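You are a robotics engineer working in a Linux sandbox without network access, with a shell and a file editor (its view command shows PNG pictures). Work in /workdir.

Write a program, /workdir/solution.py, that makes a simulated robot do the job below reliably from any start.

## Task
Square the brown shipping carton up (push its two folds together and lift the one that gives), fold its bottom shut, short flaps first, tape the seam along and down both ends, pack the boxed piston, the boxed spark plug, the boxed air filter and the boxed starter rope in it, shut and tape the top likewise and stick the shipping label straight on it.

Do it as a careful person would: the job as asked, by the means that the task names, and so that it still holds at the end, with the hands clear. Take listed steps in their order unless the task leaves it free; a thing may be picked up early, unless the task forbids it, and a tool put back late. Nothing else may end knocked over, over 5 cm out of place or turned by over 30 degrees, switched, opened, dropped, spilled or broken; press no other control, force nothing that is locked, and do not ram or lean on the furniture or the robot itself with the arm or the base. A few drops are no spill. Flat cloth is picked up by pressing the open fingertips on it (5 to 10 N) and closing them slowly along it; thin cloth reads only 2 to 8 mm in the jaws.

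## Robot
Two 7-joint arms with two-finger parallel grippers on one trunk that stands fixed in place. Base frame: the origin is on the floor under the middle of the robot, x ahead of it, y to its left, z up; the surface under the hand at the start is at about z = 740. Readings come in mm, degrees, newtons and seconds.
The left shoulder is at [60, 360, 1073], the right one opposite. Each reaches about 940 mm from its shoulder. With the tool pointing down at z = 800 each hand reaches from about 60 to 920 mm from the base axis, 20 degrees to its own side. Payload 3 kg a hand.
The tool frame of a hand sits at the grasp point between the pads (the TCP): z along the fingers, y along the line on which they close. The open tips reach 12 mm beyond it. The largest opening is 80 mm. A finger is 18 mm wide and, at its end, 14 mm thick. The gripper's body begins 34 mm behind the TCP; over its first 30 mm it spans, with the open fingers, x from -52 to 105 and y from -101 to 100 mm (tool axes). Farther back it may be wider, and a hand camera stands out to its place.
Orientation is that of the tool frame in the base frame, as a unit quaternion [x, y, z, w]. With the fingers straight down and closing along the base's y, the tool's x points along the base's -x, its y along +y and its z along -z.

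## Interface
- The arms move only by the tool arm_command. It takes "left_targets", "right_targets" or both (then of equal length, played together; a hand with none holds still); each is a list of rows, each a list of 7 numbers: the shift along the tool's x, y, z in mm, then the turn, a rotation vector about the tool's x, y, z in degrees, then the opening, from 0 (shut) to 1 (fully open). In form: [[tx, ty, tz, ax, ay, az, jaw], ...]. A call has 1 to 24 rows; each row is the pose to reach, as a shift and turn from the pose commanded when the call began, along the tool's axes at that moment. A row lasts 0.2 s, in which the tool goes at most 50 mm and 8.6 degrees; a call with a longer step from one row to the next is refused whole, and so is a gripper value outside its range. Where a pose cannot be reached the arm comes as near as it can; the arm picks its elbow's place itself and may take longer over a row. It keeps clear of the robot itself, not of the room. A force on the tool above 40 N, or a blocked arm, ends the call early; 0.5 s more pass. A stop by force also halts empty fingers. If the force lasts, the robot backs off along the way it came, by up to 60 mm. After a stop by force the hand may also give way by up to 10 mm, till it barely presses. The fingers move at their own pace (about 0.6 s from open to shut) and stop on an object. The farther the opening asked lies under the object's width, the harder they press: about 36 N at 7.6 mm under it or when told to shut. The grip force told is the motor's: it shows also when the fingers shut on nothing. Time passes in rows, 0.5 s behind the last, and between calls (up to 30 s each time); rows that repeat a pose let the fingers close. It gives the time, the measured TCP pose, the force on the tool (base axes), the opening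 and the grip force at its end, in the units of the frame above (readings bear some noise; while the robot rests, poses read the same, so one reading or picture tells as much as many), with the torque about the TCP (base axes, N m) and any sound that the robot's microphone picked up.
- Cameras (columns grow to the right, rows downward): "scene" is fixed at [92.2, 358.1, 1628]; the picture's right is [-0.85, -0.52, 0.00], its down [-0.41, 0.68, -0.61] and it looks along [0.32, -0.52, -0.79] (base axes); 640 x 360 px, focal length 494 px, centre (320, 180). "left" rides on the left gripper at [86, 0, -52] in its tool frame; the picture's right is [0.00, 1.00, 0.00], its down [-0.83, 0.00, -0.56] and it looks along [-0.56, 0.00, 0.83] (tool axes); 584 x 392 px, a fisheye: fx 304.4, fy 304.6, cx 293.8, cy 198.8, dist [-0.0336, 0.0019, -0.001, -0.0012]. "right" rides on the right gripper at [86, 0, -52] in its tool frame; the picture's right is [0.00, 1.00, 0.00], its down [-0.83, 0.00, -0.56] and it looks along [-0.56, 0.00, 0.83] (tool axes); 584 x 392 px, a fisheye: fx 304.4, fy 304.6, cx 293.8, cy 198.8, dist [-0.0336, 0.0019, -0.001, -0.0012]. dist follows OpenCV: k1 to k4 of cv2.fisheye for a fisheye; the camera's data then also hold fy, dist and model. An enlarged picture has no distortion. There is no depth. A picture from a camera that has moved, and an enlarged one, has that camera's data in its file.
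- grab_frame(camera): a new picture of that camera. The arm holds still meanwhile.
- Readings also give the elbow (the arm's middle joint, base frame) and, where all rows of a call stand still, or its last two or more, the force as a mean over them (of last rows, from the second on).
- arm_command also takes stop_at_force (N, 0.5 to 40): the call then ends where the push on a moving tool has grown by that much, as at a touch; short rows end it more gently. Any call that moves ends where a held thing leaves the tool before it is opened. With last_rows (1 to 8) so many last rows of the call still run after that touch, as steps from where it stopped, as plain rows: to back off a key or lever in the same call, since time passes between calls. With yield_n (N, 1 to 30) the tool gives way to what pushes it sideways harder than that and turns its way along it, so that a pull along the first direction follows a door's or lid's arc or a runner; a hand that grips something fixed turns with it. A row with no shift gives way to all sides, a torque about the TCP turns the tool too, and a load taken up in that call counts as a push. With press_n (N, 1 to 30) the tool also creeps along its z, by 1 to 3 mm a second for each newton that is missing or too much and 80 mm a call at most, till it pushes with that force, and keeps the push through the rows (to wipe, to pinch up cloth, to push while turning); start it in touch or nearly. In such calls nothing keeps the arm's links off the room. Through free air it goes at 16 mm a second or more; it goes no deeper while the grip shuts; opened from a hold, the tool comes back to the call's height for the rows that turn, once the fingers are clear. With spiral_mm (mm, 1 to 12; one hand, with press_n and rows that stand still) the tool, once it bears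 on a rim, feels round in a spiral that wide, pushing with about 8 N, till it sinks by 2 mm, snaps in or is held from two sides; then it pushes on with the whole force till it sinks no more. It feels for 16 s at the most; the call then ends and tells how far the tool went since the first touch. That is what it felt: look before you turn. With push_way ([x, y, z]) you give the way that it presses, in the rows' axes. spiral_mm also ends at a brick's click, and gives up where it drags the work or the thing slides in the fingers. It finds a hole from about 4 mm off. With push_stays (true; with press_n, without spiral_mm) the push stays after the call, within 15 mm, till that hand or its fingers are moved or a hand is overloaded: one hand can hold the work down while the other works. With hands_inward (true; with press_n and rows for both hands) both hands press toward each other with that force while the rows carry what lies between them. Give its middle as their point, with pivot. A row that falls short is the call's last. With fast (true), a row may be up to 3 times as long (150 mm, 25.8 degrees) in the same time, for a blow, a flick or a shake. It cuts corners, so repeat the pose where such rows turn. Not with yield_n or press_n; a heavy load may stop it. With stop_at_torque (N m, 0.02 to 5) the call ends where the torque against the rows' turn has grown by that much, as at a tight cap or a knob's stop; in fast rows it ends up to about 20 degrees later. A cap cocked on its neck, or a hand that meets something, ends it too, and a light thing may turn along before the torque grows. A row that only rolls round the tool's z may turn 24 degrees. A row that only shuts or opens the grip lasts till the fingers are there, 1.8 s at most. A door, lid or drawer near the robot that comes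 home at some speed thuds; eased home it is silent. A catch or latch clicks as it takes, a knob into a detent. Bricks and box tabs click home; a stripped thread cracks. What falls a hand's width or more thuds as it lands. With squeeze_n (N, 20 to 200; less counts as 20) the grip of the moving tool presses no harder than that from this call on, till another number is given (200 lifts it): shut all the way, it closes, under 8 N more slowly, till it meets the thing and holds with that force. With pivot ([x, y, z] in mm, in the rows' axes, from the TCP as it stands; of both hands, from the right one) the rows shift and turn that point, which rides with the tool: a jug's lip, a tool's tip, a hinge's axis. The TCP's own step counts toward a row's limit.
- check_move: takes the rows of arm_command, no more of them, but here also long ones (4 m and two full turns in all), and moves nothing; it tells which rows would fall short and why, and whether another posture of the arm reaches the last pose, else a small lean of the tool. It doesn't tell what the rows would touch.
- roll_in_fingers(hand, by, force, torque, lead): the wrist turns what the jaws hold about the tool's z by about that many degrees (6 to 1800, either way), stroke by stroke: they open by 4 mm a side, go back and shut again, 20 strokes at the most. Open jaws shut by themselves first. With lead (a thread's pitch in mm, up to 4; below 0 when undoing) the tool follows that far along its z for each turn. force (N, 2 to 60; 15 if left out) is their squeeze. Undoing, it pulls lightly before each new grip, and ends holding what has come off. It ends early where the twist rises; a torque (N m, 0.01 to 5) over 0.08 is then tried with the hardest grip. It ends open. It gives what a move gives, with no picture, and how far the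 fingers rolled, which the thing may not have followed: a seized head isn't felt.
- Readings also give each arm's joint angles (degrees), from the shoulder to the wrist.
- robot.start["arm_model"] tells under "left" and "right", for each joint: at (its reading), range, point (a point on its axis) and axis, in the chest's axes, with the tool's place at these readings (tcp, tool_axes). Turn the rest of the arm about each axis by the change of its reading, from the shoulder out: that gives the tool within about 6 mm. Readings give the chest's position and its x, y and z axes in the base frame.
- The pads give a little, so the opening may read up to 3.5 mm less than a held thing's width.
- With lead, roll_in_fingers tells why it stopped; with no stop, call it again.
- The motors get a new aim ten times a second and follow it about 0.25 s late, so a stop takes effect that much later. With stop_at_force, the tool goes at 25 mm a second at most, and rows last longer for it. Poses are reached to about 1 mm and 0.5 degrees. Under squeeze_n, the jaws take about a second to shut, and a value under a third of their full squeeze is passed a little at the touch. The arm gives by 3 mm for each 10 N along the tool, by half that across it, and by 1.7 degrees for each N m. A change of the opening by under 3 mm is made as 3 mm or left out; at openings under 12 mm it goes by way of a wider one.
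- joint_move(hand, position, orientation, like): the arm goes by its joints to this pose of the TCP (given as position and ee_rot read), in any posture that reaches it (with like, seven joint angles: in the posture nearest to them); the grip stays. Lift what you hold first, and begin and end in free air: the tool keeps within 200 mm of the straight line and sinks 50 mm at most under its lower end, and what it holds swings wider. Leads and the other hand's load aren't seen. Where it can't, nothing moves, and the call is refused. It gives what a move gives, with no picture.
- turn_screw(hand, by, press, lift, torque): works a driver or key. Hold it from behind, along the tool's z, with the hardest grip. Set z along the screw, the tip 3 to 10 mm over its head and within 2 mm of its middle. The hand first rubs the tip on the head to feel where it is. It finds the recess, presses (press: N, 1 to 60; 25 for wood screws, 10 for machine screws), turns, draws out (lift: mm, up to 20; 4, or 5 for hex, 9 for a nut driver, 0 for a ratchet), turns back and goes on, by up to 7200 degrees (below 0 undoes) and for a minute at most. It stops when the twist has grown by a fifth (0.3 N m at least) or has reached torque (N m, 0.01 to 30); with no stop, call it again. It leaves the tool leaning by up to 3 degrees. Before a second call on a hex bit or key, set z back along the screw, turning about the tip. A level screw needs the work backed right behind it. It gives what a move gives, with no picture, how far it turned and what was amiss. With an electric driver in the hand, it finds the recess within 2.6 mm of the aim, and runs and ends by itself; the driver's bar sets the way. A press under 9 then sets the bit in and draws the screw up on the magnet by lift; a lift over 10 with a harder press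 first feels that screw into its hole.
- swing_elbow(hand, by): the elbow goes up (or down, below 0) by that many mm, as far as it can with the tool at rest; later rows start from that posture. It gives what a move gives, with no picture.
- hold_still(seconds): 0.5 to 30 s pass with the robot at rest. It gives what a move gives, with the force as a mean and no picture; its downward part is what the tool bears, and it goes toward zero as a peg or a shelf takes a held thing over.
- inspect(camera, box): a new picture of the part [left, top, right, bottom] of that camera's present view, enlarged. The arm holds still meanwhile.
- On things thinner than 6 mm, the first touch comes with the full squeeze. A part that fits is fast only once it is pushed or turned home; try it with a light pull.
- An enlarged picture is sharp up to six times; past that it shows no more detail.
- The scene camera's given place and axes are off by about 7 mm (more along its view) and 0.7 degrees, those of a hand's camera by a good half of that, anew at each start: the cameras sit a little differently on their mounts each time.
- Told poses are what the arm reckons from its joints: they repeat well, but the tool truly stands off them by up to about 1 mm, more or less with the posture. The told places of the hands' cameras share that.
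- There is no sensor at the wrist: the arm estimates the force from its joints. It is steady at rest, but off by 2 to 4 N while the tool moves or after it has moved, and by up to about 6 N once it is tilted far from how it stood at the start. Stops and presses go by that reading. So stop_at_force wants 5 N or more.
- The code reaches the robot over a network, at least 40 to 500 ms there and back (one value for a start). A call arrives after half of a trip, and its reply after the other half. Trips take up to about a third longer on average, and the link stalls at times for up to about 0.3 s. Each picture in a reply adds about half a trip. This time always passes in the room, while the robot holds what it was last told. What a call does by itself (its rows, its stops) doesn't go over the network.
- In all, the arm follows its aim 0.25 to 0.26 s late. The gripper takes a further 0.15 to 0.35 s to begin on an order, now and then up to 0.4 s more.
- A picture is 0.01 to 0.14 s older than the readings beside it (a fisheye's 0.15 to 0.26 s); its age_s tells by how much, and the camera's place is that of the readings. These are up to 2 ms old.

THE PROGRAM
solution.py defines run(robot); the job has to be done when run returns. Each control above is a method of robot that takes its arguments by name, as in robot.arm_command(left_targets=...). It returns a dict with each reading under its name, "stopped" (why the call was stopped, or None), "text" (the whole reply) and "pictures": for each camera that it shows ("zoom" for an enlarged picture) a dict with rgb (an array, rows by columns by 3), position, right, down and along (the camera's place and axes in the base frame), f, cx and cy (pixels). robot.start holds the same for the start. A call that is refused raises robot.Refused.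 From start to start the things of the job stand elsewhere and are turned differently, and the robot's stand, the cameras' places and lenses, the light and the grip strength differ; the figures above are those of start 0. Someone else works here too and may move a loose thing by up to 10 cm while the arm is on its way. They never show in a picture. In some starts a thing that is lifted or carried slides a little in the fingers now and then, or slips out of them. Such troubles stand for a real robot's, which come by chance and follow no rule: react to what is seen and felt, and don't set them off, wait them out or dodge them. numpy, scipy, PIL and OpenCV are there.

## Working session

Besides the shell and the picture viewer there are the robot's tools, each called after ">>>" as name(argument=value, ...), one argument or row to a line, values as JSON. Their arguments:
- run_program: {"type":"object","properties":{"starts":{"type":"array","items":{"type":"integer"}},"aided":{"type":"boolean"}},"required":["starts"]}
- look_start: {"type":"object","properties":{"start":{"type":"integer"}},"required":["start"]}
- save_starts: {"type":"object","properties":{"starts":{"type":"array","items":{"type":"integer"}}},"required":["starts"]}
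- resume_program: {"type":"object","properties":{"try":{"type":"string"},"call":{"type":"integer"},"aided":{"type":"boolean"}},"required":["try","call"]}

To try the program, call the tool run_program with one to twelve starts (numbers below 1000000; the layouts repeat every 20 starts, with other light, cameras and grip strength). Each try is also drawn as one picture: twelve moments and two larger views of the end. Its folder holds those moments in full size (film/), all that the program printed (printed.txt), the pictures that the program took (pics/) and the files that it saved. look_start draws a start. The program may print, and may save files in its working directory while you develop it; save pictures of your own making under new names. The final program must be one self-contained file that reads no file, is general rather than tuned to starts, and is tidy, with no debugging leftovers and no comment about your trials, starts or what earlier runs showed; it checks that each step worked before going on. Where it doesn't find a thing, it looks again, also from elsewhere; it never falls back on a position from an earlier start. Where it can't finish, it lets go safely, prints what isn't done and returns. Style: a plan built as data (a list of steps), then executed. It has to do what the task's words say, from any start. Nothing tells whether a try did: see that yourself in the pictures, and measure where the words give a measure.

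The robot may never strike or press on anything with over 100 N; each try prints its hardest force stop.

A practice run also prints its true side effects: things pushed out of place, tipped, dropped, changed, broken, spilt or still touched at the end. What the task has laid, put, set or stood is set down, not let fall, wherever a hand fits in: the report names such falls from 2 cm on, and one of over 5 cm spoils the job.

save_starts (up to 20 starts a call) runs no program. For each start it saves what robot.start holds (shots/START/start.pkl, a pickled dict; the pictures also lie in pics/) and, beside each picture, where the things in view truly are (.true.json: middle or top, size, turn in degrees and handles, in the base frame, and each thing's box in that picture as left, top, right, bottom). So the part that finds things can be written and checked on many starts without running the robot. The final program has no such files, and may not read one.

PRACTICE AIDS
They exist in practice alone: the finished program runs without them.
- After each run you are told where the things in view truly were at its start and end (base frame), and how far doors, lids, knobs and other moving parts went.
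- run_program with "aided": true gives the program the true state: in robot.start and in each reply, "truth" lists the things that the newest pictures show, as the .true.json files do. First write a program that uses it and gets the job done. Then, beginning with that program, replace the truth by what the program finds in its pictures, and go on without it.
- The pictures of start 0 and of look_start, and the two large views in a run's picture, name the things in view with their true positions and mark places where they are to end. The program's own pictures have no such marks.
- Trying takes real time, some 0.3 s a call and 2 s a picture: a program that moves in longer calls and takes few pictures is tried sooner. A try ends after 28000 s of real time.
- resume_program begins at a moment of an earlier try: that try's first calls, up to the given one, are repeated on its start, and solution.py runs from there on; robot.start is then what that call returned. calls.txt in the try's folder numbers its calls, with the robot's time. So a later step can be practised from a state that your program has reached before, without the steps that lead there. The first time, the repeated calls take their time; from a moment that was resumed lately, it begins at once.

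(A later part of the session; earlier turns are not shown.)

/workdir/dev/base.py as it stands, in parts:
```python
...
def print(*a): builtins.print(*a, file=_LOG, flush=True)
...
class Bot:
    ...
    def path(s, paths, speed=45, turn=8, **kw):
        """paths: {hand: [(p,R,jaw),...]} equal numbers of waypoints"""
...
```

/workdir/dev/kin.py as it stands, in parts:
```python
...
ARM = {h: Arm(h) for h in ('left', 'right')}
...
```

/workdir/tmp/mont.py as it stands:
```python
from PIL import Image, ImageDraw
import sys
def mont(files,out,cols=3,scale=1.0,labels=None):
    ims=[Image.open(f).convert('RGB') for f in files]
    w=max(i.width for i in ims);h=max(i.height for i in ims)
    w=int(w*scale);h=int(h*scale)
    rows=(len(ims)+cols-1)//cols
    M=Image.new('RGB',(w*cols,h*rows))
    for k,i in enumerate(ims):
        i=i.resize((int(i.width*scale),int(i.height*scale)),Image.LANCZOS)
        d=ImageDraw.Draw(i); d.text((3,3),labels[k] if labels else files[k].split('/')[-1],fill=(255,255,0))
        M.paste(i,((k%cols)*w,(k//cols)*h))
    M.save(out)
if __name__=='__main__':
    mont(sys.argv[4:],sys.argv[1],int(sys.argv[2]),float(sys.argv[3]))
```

View /workdir/tmp/a.png

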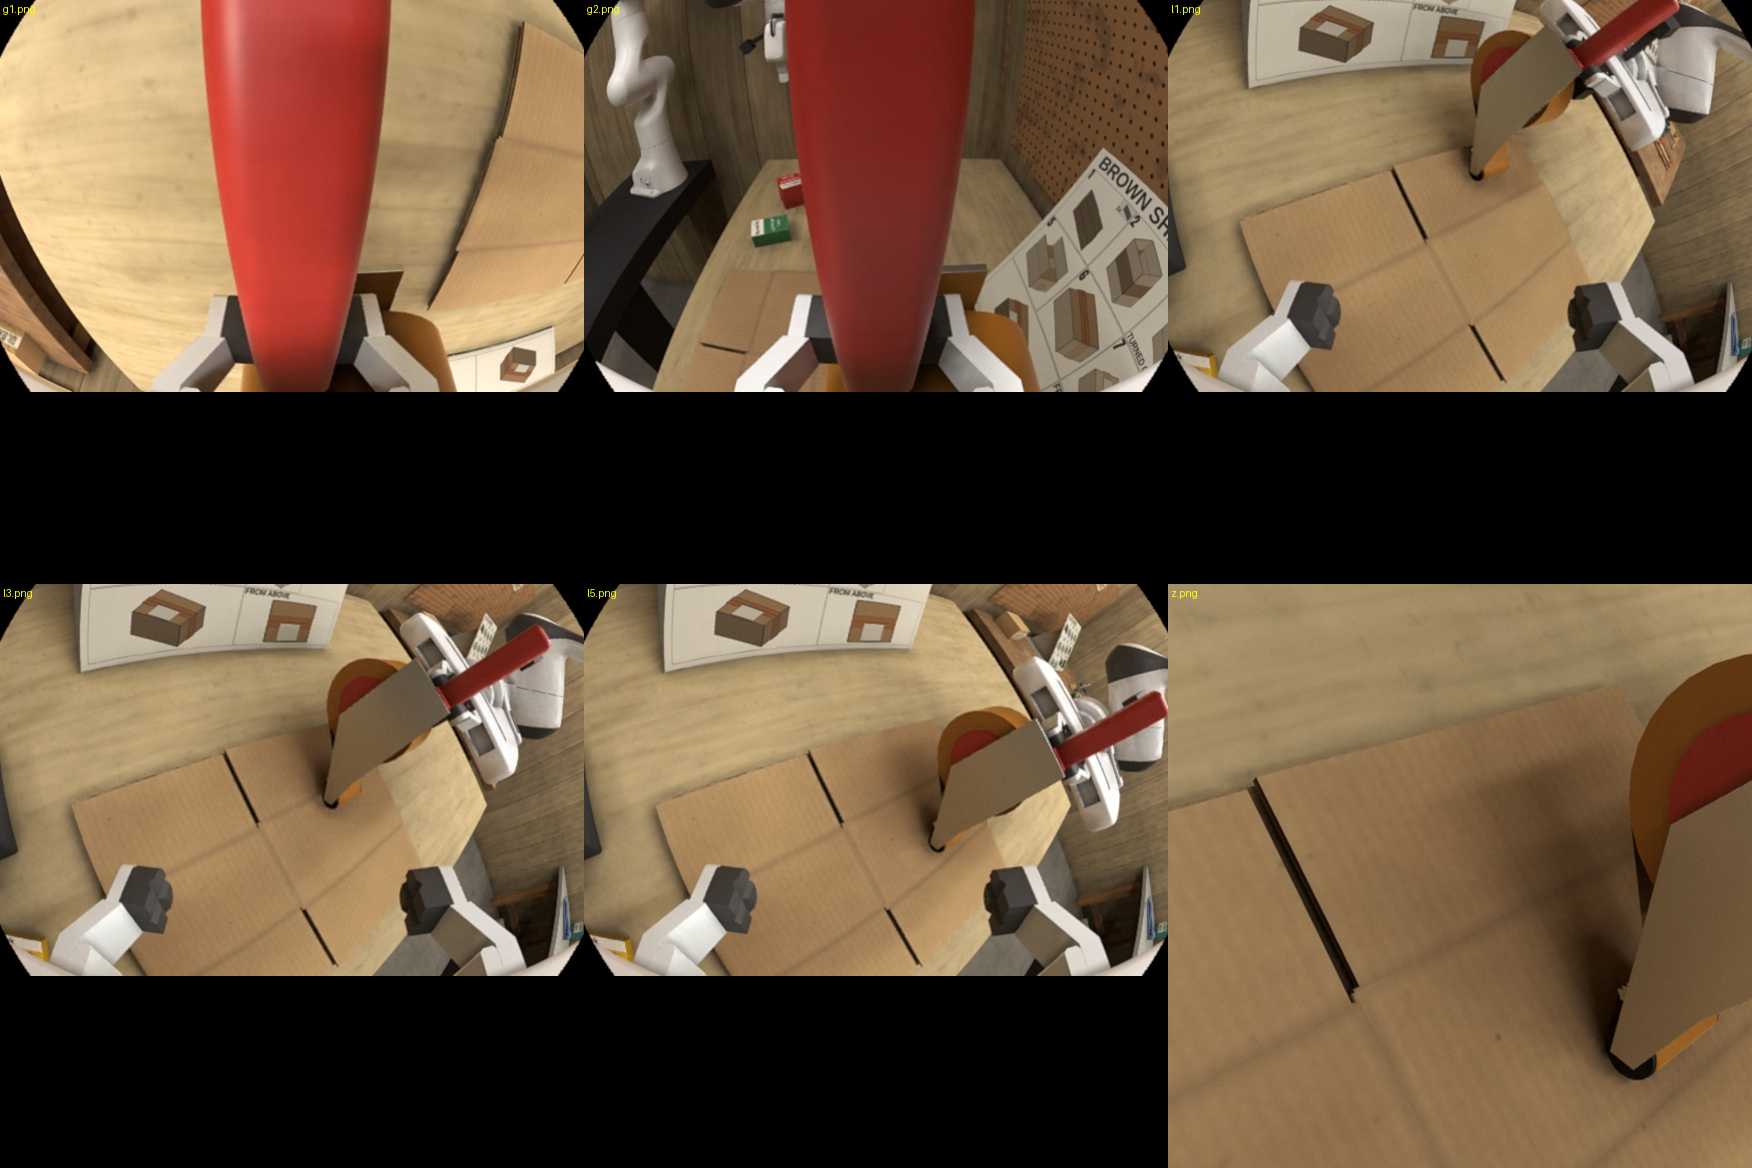

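```bash
cd /workdir; ls; ls dev runs; cat dev/base.py; cat dev/sq.py; cat dev/e7.py
```

```text
__pycache__
dev
pics
runs
shots
solution.py
start0
tmp
dev:
base.py
e1.py
e2.py
e3.py
e4.py
e5.py
e6.py
e7.py
geo.py
kin.py
lg
mk.sh
mv
sq.py
t1.py

runs:
002_start1
003_start1
004_start1
005_start13
006_start13
007_start13
008_start13
009_start13
010_start13
011_start13
012_start13
013_start13
014_start33
014_start53
import numpy as np, cv2, json, pickle
from scipy.spatial.transform import Rotation as Rot, Slerp
from PIL import Image
np.set_printoptions(precision=1, suppress=True, linewidth=200)
_LOG = open('log.txt', 'w')
import builtins
def print(*a): builtins.print(*a, file=_LOG, flush=True)
A = lambda *v: np.array(v, float)
def unit(v):
    v = np.asarray(v, float); return v / np.linalg.norm(v)
def frame(z, x=None, y=None):
    z = unit(z)
    if x is not None:
        x = unit(np.asarray(x, float) - z * np.dot(x, z)); y = np.cross(z, x)
    else:
        y = unit(np.asarray(y, float) - z * np.dot(y, z)); x = np.cross(y, z)
    return np.column_stack([x, y, z])
def rot(axis, deg):
    return Rot.from_rotvec(unit(axis) * np.radians(deg)).as_matrix()
DOWN = frame([0, 0, -1], x=[-1, 0, 0])
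def down(yaw): return rot([0, 0, 1], yaw) @ DOWN
class Bot:
    def __init__(s, robot):
        s.r = robot; s.last = robot.start; s.n = 0
        s.cmd = {h: s.pose(h) for h in ('left', 'right')}
        s.jaw = {h: min(1, s.last[h + '_gripper_width'] / 80) for h in ('left', 'right')}
    def pose(s, h):
        return np.array(s.last[h + '_position'], float), Rot.from_quat(s.last[h + '_ee_rot']).as_matrix()
    def sync(s, h=None):
        for k in ([h] if h else ('left', 'right')): s.cmd[k] = s.pose(k)
    def path(s, paths, speed=45, turn=8, **kw):
        """paths: {hand: [(p,R,jaw),...]} equal numbers of waypoints"""
        hands = list(paths); n = len(paths[hands[0]])
        rows = {h: [] for h in hands}
        prev = {h: (*s.cmd[h], s.jaw[h]) for h in hands}
        for i in range(n):
            k = 1; tg = {}
            for h in hands:
                p, R, j = paths[h][i]
                p = prev[h][0] if p is None else np.asarray(p, float); R = prev[h][1] if R is None else R; j = prev[h][2] if j is None else j
                tg[h] = (p, R, j)
                k = max(k, int(np.ceil(np.linalg.norm(p - prev[h][0]) / speed)), int(np.ceil(np.degrees(Rot.from_matrix(prev[h][1].T @ R).magnitude()) / turn)))
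            for h in hands:
                p0, R0, j0 = prev[h]; p, R, j = tg[h]
                rv = Rot.from_matrix(R0.T @ R).as_rotvec()
                for t in np.arange(1, k + 1) / k:
                    rows[h].append((p0 + t * (p - p0), R0 @ Rot.from_rotvec(rv * t).as_matrix(), j))
                prev[h] = tg[h]
        N = len(rows[hands[0]]); i = 0
        while i < N:
            m = 24
            for h in hands:
                for q, (p, R, j) in enumerate(rows[h][i:i + 24]):
                    if np.degrees(Rot.from_matrix(s.cmd[h][1].T @ R).magnitude()) > 150: m = min(m, q); break
            args = {}
            for h in hands:
                p0, R0 = s.cmd[h]
                args[h + '_targets'] = [[*map(float, R0.T @ (p - p0)), *map(float, Rot.from_matrix(R0.T @ R).as_rotvec(degrees=True)), float(j)] for p, R, j in rows[h][i:i + m]]
            s.last = s.r.arm_command(**args, **kw)
            for h in hands:
                p, R, j = rows[h][i:i + m][-1]; s.cmd[h] = (p, R); s.jaw[h] = j
            if 'out of reach' in s.last['text'] and not s.last['stopped']:
                s.last['stopped'] = [l for l in s.last['text'].split('\n') if 'out of reach' in l][0]
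            for l in s.last['text'].split('\n'):
                if ('sound' in l or 'heard' in l or ':' not in l) and l: print('   >', l)
            if s.last['stopped']:
                print('STOP', s.last['stopped'][:130])
                for h in hands: s.sync(h)
                return s.last['stopped']
            i += m
        for h in hands:
            p, R = s.pose(h)
            e = np.linalg.norm(p - s.cmd[h][0]); a = np.degrees(Rot.from_matrix(R.T @ s.cmd[h][1]).magnitude())
            if e > 4 or a > 3: print('  off', h, p - s.cmd[h][0], round(a, 1))
    def go(s, h, p=None, R=None, j=None, **kw):
        return s.path({h: [(p, R, j)]}, **kw)
    def jm(s, h, p, R, like=None):
        kw = {'like': [float(v) for v in like]} if like is not None else {}
        s.last = s.r.joint_move(hand=h, position=[float(v) for v in p], orientation=[float(v) for v in Rot.from_matrix(R).as_quat()], **kw)
        s.sync(h)
    def show(s, h, tag="", q=False):
        l = s.last
        print(f"[{l['time']:.1f}] {tag} {h} p{A(*l[h+'_position'])} F{A(*l[h+'_wrist_force'])} T{l[h+'_torque']} w{l[h+'_gripper_width']} ff{l[h+'_finger_force']}" + (f" q{A(*l[h+'_joint angles'])}" if q else ""))
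    def snap(s, cam, name=None, box=None):
        r = s.r.grab_frame(camera=cam) if box is None else s.r.inspect(camera=cam, box=[int(b) for b in box])
        pic = r['pictures'][cam if box is None else 'zoom']
        s.rep = r
        if name:
            Image.fromarray(pic['rgb']).save(name + '.png'); pickle.dump(pic, open(name + '.pkl', 'wb'))
        return pic
CAM_P = A(86, 0, -52); CAM_ALONG = A(-0.562, 0, 0.827); CAM_DOWN = A(-0.827, 0, -0.562)
CAM_R = np.column_stack([A(0, 1, 0), CAM_DOWN, CAM_ALONG])
def look_pose(eye, target, down_hint):
    z = unit(A(*target) - A(*eye)); C = frame(z, y=down_hint)
    R = C @ CAM_R.T
    return A(*eye) - R @ CAM_P, R
def truth(rep):
    t = rep.get('truth')
    if isinstance(t, dict): t = t['things']
    return {x['name']: x for x in t or []}

X, Y, Z = np.eye(3)
def tr(b, cam='scene', name=None, box=None):
    b.snap(cam, name, box); T = truth(b.rep); b.T = T
    c = T.get('brown shipping carton')
    print('   T', (c['centre'], c['yaw'], c['tilt']) if c else None, ' '.join(sorted(''.join(w[0] for w in n.split()[3:]).replace('bw','BW').rstrip('f') + f"={t['now']:.0f}" for n, t in T.items() if 'now' in t and n.split()[3:] != ['back', 'wall'])))
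    return T
def tipz(R):
    return 12 * -R[2, 2] + 9 * abs(R[2, 0])
def square(b, c, u, shift=100):
    w = np.cross(Z, u)
    Lf = c - 120 * u
    R0 = frame(-Z, x=-u)
    def poses(th, s, tilt, sq, tr_=8, gap=0, dz=0):
        t = np.radians(th); L = Lf + s * u * shift / 120
        Rl = rot(w, -tilt) @ R0; Rr = rot(w, -tr_) @ R0
        edge = A(L[0], L[1], 742.5 + dz) - gap * u
        pL = edge - Rl @ A(-7.5, 0, 12); pL[2] = 743.5 + dz + tipz(Rl)
        pR = A(L[0], L[1], 753 + dz) + u * (240 + 170 * np.cos(t) - sq + gap) + Z * (170 * np.sin(t) - 6) - Rr @ A(7.5, 0, 4)
        return (pL, Rl, .6), (pR, Rr, .6)
    for dz, sp in [(200, 45), (40, 30), (0, 6)]:
        l, r = poses(2, 0, 3, 0, 12, gap=10, dz=dz); b.path({'left': [l], 'right': [r]}, speed=sp)
    W = [poses(th, s, tilt, sq, t2) for th, s, tilt, sq, t2 in [(2, 0, 3, 10, 12), (5, 0, 3, 10, 12), (10, 0, 3, 10, 12), (20, 10, 3, 6, 8), (30, 20, 3, 4, 0), (45, 50, 3, 2, 0), (60, 85, 14, 0, 0), (75, 110, 26, 0, 0), (85, 120, 31, 0, 0)]]
    b.path({'left': [x[0] for x in W], 'right': [x[1] for x in W]}, speed=5, turn=2)
ROLLER = A(-177, -32, 0)
def gun_pose(c, t, psi, n=Z):
    """roller centre c, travel t, handle leaning psi toward t"""
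    h = np.cross(t, n); R = frame(h, x=n * np.cos(np.radians(psi)) + t * np.sin(np.radians(psi)))
    return c - R @ ROLLER, R, 0
def gun(b, cam='scene', name=None):
    T = tr(b, cam, name); g = T.get('red tape gun')
    if g:
        p, R = b.pose('right'); print('   gun in tool', R.T @ (A(*g['centre']) - p), R.T @ (A(*g['handles'][0]) - p), g['tilt'])
def run(robot):
    b = Bot(robot)
    G = A(505.5, -526, 769) + rot(Z, 2) @ A(52, 0, 0)
    b.go('right', G + 150 * Z, down(2), .55); b.go('right', G + 30 * Z); b.go('right', G, speed=8); b.show('right')
    b.path({'right': [(None, None, 0)] * 6}); b.show('right'); gun(b, 'right', 'g0')
    b.go('right', G + 100 * Z, speed=10); b.show('right'); gun(b, 'right', 'g1')
    t = -X; c = A(680, -270, 754 + 12)
    b.go('right', G + 300 * Z, speed=20); gun(b, 'right')
    b.path({'right': [gun_pose(c + 100 * Z, t, 0)]}, speed=20, turn=4); b.show('right', q=True); gun(b, 'right', 'g2')
    p, R = look_pose([620, -60, 980], [620, -270, 760], [0, 0, -1]); print(p)
    b.go('left', A(560, 100, 1050), down(-90)); b.go('left', p, R); b.show('left', q=True); b.snap('left', 'l0')
    b.path({'right': [gun_pose(c + 10 * Z, t, 0)]}, speed=15); b.show('right')
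    b.path({'right': [gun_pose(c - 20 * Z, t, 0)]}, stop_at_force=6); b.show('right')
    b.go('right', b.cmd['right'][0] - 3 * Z, speed=1); b.show('right'); b.snap('left', 'l1')
    for i in range(4):
        b.go('right', b.cmd['right'][0] + 30 * t, speed=5); b.show('right'); gun(b, 'left', f'l{i+2}')
    b.snap('left', 'z', [200, 110, 390, 290])
```

```bash
cd /workdir; cat dev/kin.py; cat dev/geo.py; cat dev/t1.py; cat dev/mk.sh dev/lg dev/mv; ls runs/014_start33 runs/014_start33/*
```

```text
import numpy as np, pickle
from scipy.spatial.transform import Rotation as Rot
from scipy.optimize import least_squares
ST = pickle.load(open('/workdir/shots/0/start.pkl', 'rb'))
class Arm:
    def __init__(s, h):
        m = ST['arm_model'][h]; s.at = np.array(m['at']); s.rng = np.array(m['range']); s.pt = np.array(m['point']) + [0, 0, 1073]
        s.ax = np.array(m['axis']); s.ax /= np.linalg.norm(s.ax, axis=1)[:, None]; s.tcp = np.array(m['tcp']) + [0, 0, 1073]; s.R = np.array(m['tool_axes']).T
    def fk(s, q, full=False):
        R = np.eye(3); t = np.zeros(3); P = []; Ax = []
        Rs = Rot.from_rotvec(s.ax * np.radians(q - s.at)[:, None]).as_matrix()
        for i in range(7):
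            P.append(R @ s.pt[i] + t); Ax.append(R @ s.ax[i])
            t = t + R @ (s.pt[i] - Rs[i] @ s.pt[i]); R = R @ Rs[i]
        p = R @ s.tcp + t
        return (p, R @ s.R, np.array(P), np.array(Ax)) if full else (p, R @ s.R)
    def ik(s, p, R, q0, margin=3, it=60):
        q = np.array(q0, float)
        for _ in range(it):
            pp, RR, P, Ax = s.fk(q, True)
            e = np.r_[(p - pp) / 300, Rot.from_matrix(R @ RR.T).as_rotvec()]
            J = np.vstack([np.cross(Ax, pp - P).T / 300, Ax.T])
            lo = q - s.rng[:, 0]; hi = s.rng[:, 1] - q
            g = np.maximum(0, 25 - lo) / 25 - np.maximum(0, 25 - hi) / 25
            Ji = J.T @ np.linalg.inv(J @ J.T + 1e-3 * np.eye(6))
            dq = Ji @ e + (np.eye(7) - Ji @ J) @ g * (0.1 if _ < it - 8 else 0)
            dq *= min(1, 0.3 / max(1e-9, abs(dq).max()))
            q = np.clip(q + np.degrees(dq), s.rng[:, 0] + margin, s.rng[:, 1] - margin)
            if _ > 3 and np.linalg.norm(e) < 1e-3 and abs(dq).max() < 2e-3: break
        pp, RR = s.fk(q)
        return q, np.linalg.norm(pp - p) + 3 * np.degrees(Rot.from_matrix(R @ RR.T).magnitude())
    def follow(s, poses, q0, verbose=True):
        q = np.array(q0, float); p0, R0 = s.fk(q); worst = 0
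        for p, R in poses:
            rv = Rot.from_matrix(R0.T @ R).as_rotvec(); n = int(max(1, np.linalg.norm(p - p0) / 50, np.degrees(np.linalg.norm(rv)) / 10))
            w = 0
            for t in np.arange(1, n + 1) / n:
                q, e = s.ik(p0 + t * (p - p0), R0 @ Rot.from_rotvec(rv * t).as_matrix(), q, it=25); w = max(w, e)
            if verbose: print(np.round(p), 'q', np.round(q), 'err %.1f %.1f' % (e, w), 'elbow', np.round(s.fk(q, True)[2][3]))
            p0, R0 = p, R; worst = max(worst, w)
        return q, worst
ARM = {h: Arm(h) for h in ('left', 'right')}
HOME = {'left': np.array([4, -2, 1, 120, 0, 62, 5.]), 'right': np.array([15, 6, 5, 122, 0, 52, 20.])}
import numpy as np, pickle, cv2
from PIL import Image
np.set_printoptions(precision=1, suppress=True, linewidth=200)
def ray(pic, u, v):
    u = np.asarray(u, float); v = np.asarray(v, float)
    x = (u - pic['cx']) / pic['f']; y = (v - pic['cy']) / pic.get('fy', pic['f'])
    if pic.get('dist') is not None:
        rd = np.hypot(x, y); th = rd.copy(); k = pic['dist']
        for _ in range(6): th = rd / (1 + k[0]*th**2 + k[1]*th**4 + k[2]*th**6 + k[3]*th**8)
        s = np.sin(th) / np.maximum(rd, 1e-9); x, y, z = x*s, y*s, np.cos(th)
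    else: z = np.ones_like(x)
    return x[..., None]*pic['right'] + y[..., None]*pic['down'] + z[..., None]*pic['along']
def onz(pic, u, v, z):
    d = ray(pic, u, v); return pic['position'] + d * ((z - pic['position'][2]) / d[..., 2])[..., None]
def proj(pic, P):
    d = np.asarray(P, float) - pic['position']; x, y, z = d @ pic['right'], d @ pic['down'], d @ pic['along']
    if pic.get('dist') is not None:
        r = np.hypot(x, y); th = np.arctan2(r, z); k = pic['dist']
        s = th * (1 + k[0]*th**2 + k[1]*th**4 + k[2]*th**6 + k[3]*th**8) / np.maximum(r, 1e-9)
    else: s = 1 / z
    return np.stack([pic['cx'] + pic['f']*x*s, pic['cy'] + pic.get('fy', pic['f'])*y*s], -1)
def tri(obs):
    M = np.zeros((3,3)); b = np.zeros(3)
    for pic,u,v in obs:
        d = ray(pic,u,v); d/=np.linalg.norm(d); Q = np.eye(3)-np.outer(d,d); M+=Q; b+=Q@pic['position']
    return np.linalg.solve(M,b)
L = lambda f: pickle.load(open(f,'rb'))
import sys; sys.path.insert(0,'dev')
from kin import *
import os; os.chdir('tmp')
from base import A,frame,rot,X,Y,Z,down
import builtins
def sqpose(c, n, b, g=45, half=120):
    g=np.radians(g); z=-(n*np.cos(g)+b*np.sin(g)); R=frame(z,x=n*np.sin(g)-b*np.cos(g))
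    return c+n*(half+12*np.cos(g)+8*np.sin(g)), R
for cx in (450,550,620):
  for h,n in (('left',Y),('right',-Y)):
    print(cx,h)
    c=A(cx,-200,830)
    R0=frame(-Z,x=Y)
    P=[(c+n*130+Z*100,R0)]
    for a in (-45,0,45):
        P.append(sqpose(c+Z*(0 if a==-45 else 60),n,rot(Y,a)@Z))
    ARM[h].follow(P,HOME[h])
#!/bin/bash
cd /workdir; cat "$@" > solution.py; python3 -m py_compile solution.py && echo ok
#!/bin/bash
cd /workdir; d=$(ls -d runs/* | tail -1); echo $d; cut -c1-${2:-170} $d/log.txt | tail -${1:-40}
#!/bin/bash
cd /workdir; d=$(ls -d runs/* | tail -1); c=$1; s=$2; shift; shift; f=""; for x in "$@"; do f="$f $d/$x.png"; done; python3 tmp/mont.py tmp/a.png $c $s $f
runs/014_start33/calls.txt
runs/014_start33/film.png
runs/014_start33/g0.pkl
runs/014_start33/g0.png
runs/014_start33/g1.pkl
runs/014_start33/g1.png
runs/014_start33/g2.pkl
runs/014_start33/g2.png
runs/014_start33/l0.pkl
runs/014_start33/l0.png
runs/014_start33/l1.pkl
runs/014_start33/l1.png
runs/014_start33/l2.pkl
runs/014_start33/l2.png
runs/014_start33/l3.pkl
runs/014_start33/l3.png
runs/014_start33/l4.pkl
runs/014_start33/l4.png
runs/014_start33/l5.pkl
runs/014_start33/l5.png
runs/014_start33/log.txt
runs/014_start33/printed.txt
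runs/014_start33/solution.py
runs/014_start33/z.pkl
runs/014_start33/z.png

runs/014_start33:
calls.txt
film
film.png
g0.pkl
g0.png
g1.pkl
g1.png
g2.pkl
g2.png
l0.pkl
l0.png
l1.pkl
l1.png
l2.pkl
l2.png
l3.pkl
l3.png
l4.pkl
l4.png
l5.pkl
l5.png
log.txt
pics
printed.txt
solution.py
z.pkl
z.png

runs/014_start33/film:
00_0s.png
01_5s.png
02_14s.png
03_14s.png
04_24s.png
05_32s.png
06_38s.png
07_45s.png
08_51s.png
09_51s.png
10_57s.png
11_59s.png

runs/014_start33/pics:
000_left.json
000_left.png
000_right.json
000_right.png
000_scene.json
000_scene.png
006_right.json
006_right.png
009_right.json
009_right.png
011_right.json
011_right.png
015_right.json
015_right.png
021_left.json
021_left.png
026_left.json
026_left.png
028_left.json
028_left.png
031_left.json
031_left.png
033_left.json
033_left.png
036_left.json
036_left.png
037_zoom.json
037_zoom.png
```

```bash
cd /workdir; cat runs/014_start33/log.txt | cut -c1-200; cat runs/014_start33/printed.txt | head -30; python3 tmp/mont.py tmp/a.png 2 1 runs/014_start33/l1.png runs/014_start33/l5.png runs/014_start33/z.png start0/pics/000_scene.png
```

```text
[7.3]  right p[ 557.  -524.8  768.6] F[1.5 1.2 0.2] T[-0.06, 0.15, 0.08] w44.0 ff0.0
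[9.9]  right p[ 556.9 -524.4  768.7] F[0.7 1.7 0.1] T[-0.26, -0.21, 0.09] w21.8 ff43.5
   T ([580.0, -95.0, 742.0], -90.0, 0) bb=0 bt=0 lb=0 rb=-0 rt=-0 rw=2
   gun in tool [-37.7  17.2  -0.2] [55.9  0.2 -0.4] 0
[14.0]  right p[ 557.1 -524.5  868.5] F[ 0.7 -0.6 -5.3] T[0.12, 0.32, -0.06] w21.8 ff42.7
   T ([580.0, -95.0, 742.0], -90.0, 0) bb=0 bt=0 lb=0 rb=-0 rt=-0 rw=2
   gun in tool [-37.5  17.3  -0.5] [56.2 -0.7 -0.5] 0
   T ([580.0, -95.0, 742.0], -90.0, 0) bb=0 lb=0 lw=2 rb=-0 rt=-0 rw=2
   gun in tool [-38.3  17.3  -0.5] [55.3  0.3 -0.6] 0
[27.7]  right p[ 712.3 -269.8 1043.9] F[-0.5  0.4 -3.4] T[-0.02, 0.54, -0.71] w21.8 ff42.8 q[-14.1  35.    3.6  95.   81.1  97.1  49.6]
   T ([580.0, -95.0, 742.0], -90.0, 0) bb=0 bt=0 ft=0 lt=0 lw=2
   gun in tool [-37.9  16.7  -0.1] [56.1 -0.2 -0.3] 90
[620.  -92.8 885. ]
[38.5]  left p[620.1 -93.  885.1] F[ 5.3  2.1 -0.1] T[0.09, -0.37, -0.59] w79.9 ff0.0 q[12.3 44.  18.5 99.9 96.7 54.9 35.2]
[41.5]  right p[ 711.7 -269.7  953.8] F[-0.5  1.3 -1.7] T[-0.17, 0.56, -0.6] w21.8 ff43.6
STOP stopped in row 1 (right hand): the force on the tool changed by as much as was asked; the commanded pose now lies on the row's lin
[43.4]  right p[ 712.4 -270.2  942.4] F[ 0.1  1.5 -2.2] T[-0.15, 0.58, -0.45] w21.8 ff43.0
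[45.0]  right p[ 712.2 -270.3  942.1] F[-0.4  1.2  3.8] T[-0.05, 0.76, -0.56] w21.8 ff43.3
[48.0]  right p[ 682.6 -269.9  942.3] F[1.1 2.2 6.2] T[0.18, 0.74, -0.5] w21.8 ff42.8
   T None bb=0 bt=0 fb=-0 ft=0 lb=0 lt=0 lw=2
   gun in tool [-37.3  17.5  -0.2] [55.7  0.3 -0.9] 90
[51.2]  right p[ 652.3 -269.5  942.4] F[0.4 1.8 9.3] T[0.08, 0.67, -0.71] w21.8 ff43.2
   T None bb=0 bt=0 fb=-0 ft=0 lb=0 lt=0 lw=2
   gun in tool [-37.3  16.8   0.3] [55.6 -0.5 -0.2] 91
[54.3]  right p[ 622.4 -269.   942.6] F[0.6 1.2 8.8] T[0.03, 0.79, -0.76] w21.8 ff43.3
   T None bb=0 bt=0 fb=-0 ft=0 lb=0 lt=0 lw=2
   gun in tool [-37.5  16.8  -0.2] [55.4 -0.6 -0.8] 91
[57.5]  right p[ 592.4 -269.1  942.4] F[2.  0.2 8.9] T[0.01, 0.67, -0.49] w21.8 ff43.1
   T None bb=0 bt=0 fb=-0 ft=0 lb=0 lt=0 lw=2
   gun in tool [-37.4  17.7  -0. ] [55.6  0.5 -0.7] 90
```

View /workdir/tmp/a.png

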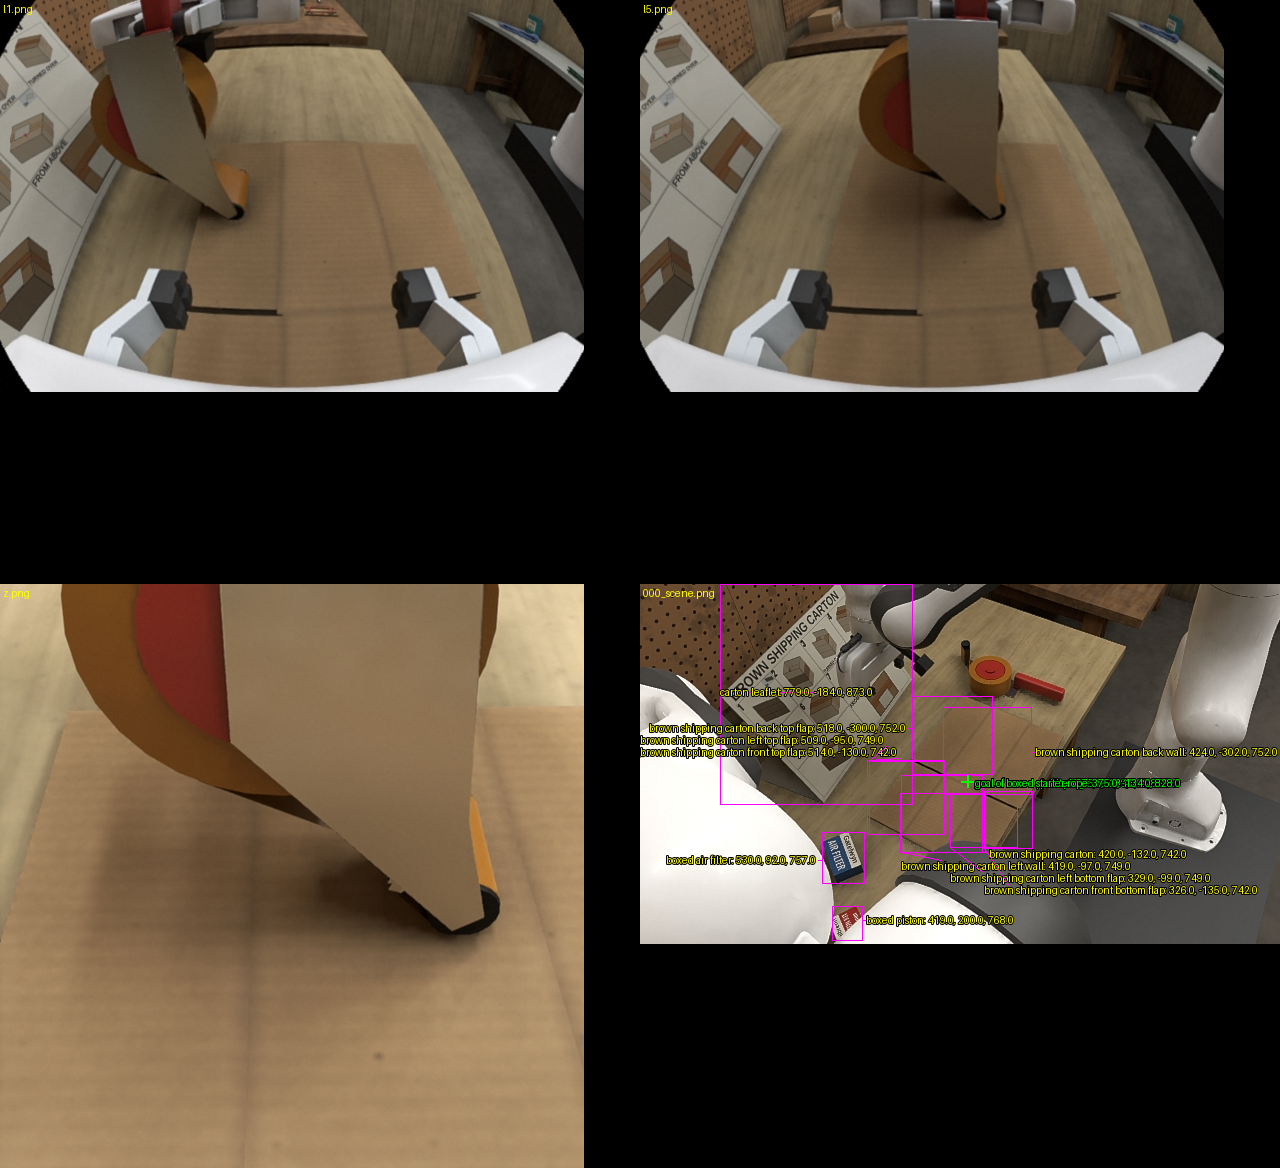

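```bash
cd /workdir; cat > tmp/lay.py <<'E'
import json,glob
for s in range(20):
    T={}
    for f in glob.glob(f'shots/{s}/pics/*.true.json'):
        d=json.load(open(f)); d=d['things'] if isinstance(d,dict) else d
        for t in d: T[t['name']]=t
    def g(n):
        t=[v for k,v in T.items() if k.endswith(n)]
        if not t: return '      -      '
        t=t[0]; c=t.get('centre') or t.get('top'); return '%4d,%4d,%4d'%(c[0],c[1],t.get('yaw',0))
    print(s,'|'.join(g(n) for n in ['tape gun','shipping carton','leaflet','piston','plug','filter','rope','label']))
print(list(T))
E
python3 tmp/lay.py; python3 - <<'E'
import sys; sys.path.insert(0,'/workdir/dev')
from kin import *
np.set_printoptions(precision=1,suppress=True)
for h in ARM: print(ARM[h].rng.tolist()); print(ARM[h].at); print(ARM[h].pt); 
E
```

```text
0       -      | 420,-132, -89| 779,-184, -82| 419, 200, -29| 392, 298,  90| 530,  92, 147| 361, 101,-157| 646, 185, -99
1  494,-506,   2| 370, -94, -80| 842,-188, -92| 414, 261, 123| 376, 151, -75| 515, 216,-117| 550,  36, -71| 659, 170,-106
2  444,-506,   2| 400,-113, -81| 759,-203,-102| 337,  72,-147| 286, 224, -74| 413, 319,-176| 450, 114,  18| 567, 167, -97
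3       -      | 505, -54, -82|      -      | 410, 161,-121| 430, 283,  68| 533, 198,-176| 553, 120,  91| 633, 239, -87
4       -      | 589,-122, -97|      -      | 440,  63, 103| 629, 345, -25| 636, 242, 171| 528, 167, 108| 710,  98, -94
5       -      | 390, -67, -90| 785,-230, -96| 473, 143, -25| 376, 122,  89| 414, 241,-115| 507, 383, -95| 657, 142, -54
6  544,-506,   2| 477,-141, -10|      -      | 421,  69, -45| 410, 267,-120| 545, 341, 159| 531, 146,-133| 703, 159, -86
7       -      | 630, -45, -90|      -      | 482, 267, -86| 600, 364, -82| 566, 221,-174| 736, 314,  76| 770, 200, -90
8       -      | 483,-115, -98|      -      | 358, 124,-129| 373, 234,-138| 535, 256,  11| 506,  74,  97| 654, 141, -59
9       -      | 602, -99,-119|      -      | 660, 317,  73| 414, 133, -86| 653, 166,-174| 535, 155,  61| 796,  69, -52
10       -      | 494, -84,-102| 827,-256, -86| 482, 272,  89| 484, 361,-106| 555, 142,  74| 447, 157,-144| 736,  59, -90
11       -      | 543,  16, -73| 914,-200, -87| 728,  46, 156| 396, 196, -42| 530, 336, -47| 552, 210, -86| 665, 265,-100
12       -      | 526,-108, -63|      -      | 702, 282,  49| 425, 104, 106| 627, 197,-174| 506, 104, 100| 733, 150, -77
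13       -      | 580, -95, -90|      -      | 519, 248,-150| 625, 142,-115| 640, 289,-136| 502, 122, 109| 720, 150, -90
14  594,-506,   2| 669, -99, -94|      -      | 445, 160, 167| 452, 254,  89| 567, 220,-159| 549, 108,  12| 741, 195, -64
15       -      | 558, -82,-103|      -      | 438, 133, -67| 655, 300, 103| 556, 242,-158| 542, 113, -68| 760, 175, -74
16  494,-506,   2| 429,-137, -95| 807,-297, -80| 339,  64, -28| 332, 168, 100| 539, 292,-178| 482, 113,  58| 686,  93, -66
17       -      | 485, -92, -84|      -      | 475, 125, -27| 471, 299,-166| 579, 263,  88| 575, 132,  79| 706, 104,-102
18       -      | 547,-132, -78|      -      | 510,  48,  49| 432, 210,  66| 686, 247,   5| 636, 109,-129| 752, 130, -95
19       -      | 625, -93,-107|      -      | 496, 128,  58| 448, 313, -64| 547, 308, 109| 579, 135,-175| 676, 148,-105
['brown shipping carton', 'boxed piston', 'brown shipping carton inside', 'boxed spark plug', 'boxed air filter', 'boxed starter rope', 'shipping label', 'label feeder', 'brown shipping carton back bottom flap', 'brown shipping carton back wall', 'brown shipping carton left bottom flap', 'brown shipping carton front bottom flap', 'brown shipping carton back top flap', 'brown shipping carton left wall', 'brown shipping carton front top flap', 'brown shipping carton left top flap']
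[[-164.0, 164.0], [-99.0, 99.0], [-164.0, 164.0], [6.0, 174.0], [-164.0, 164.0], [-33.0, 179.0], [-209.0, 119.0]]
[  4.2  -2.4   1.3 119.7   0.1  62.7   5.5]
[[  60.   360.  1073. ]
 [  60.   360.  1073. ]
 [  46.6  361.  1388.7]
 [ 128.7  353.1 1392.2]
 [ 506.   317.1 1289.5]
 [ 506.   317.1 1289.5]
 [ 593.7  308.8 1182.5]]
[[-164.0, 164.0], [-99.0, 99.0], [-164.0, 164.0], [6.0, 174.0], [-164.0, 164.0], [-33.0, 179.0], [-209.0, 119.0]]
[ 14.8   6.4   5.2 121.8  -0.7  51.9  20.3]
[[  60.  -360.  1073. ]
 [  60.  -360.  1073. ]
 [  94.1 -351.  1387. ]
 [ 171.2 -323.  1377.8]
 [ 502.5 -201.3 1205.6]
 [ 502.5 -201.3 1205.6]
 [ 585.  -170.7 1098.6]]
```

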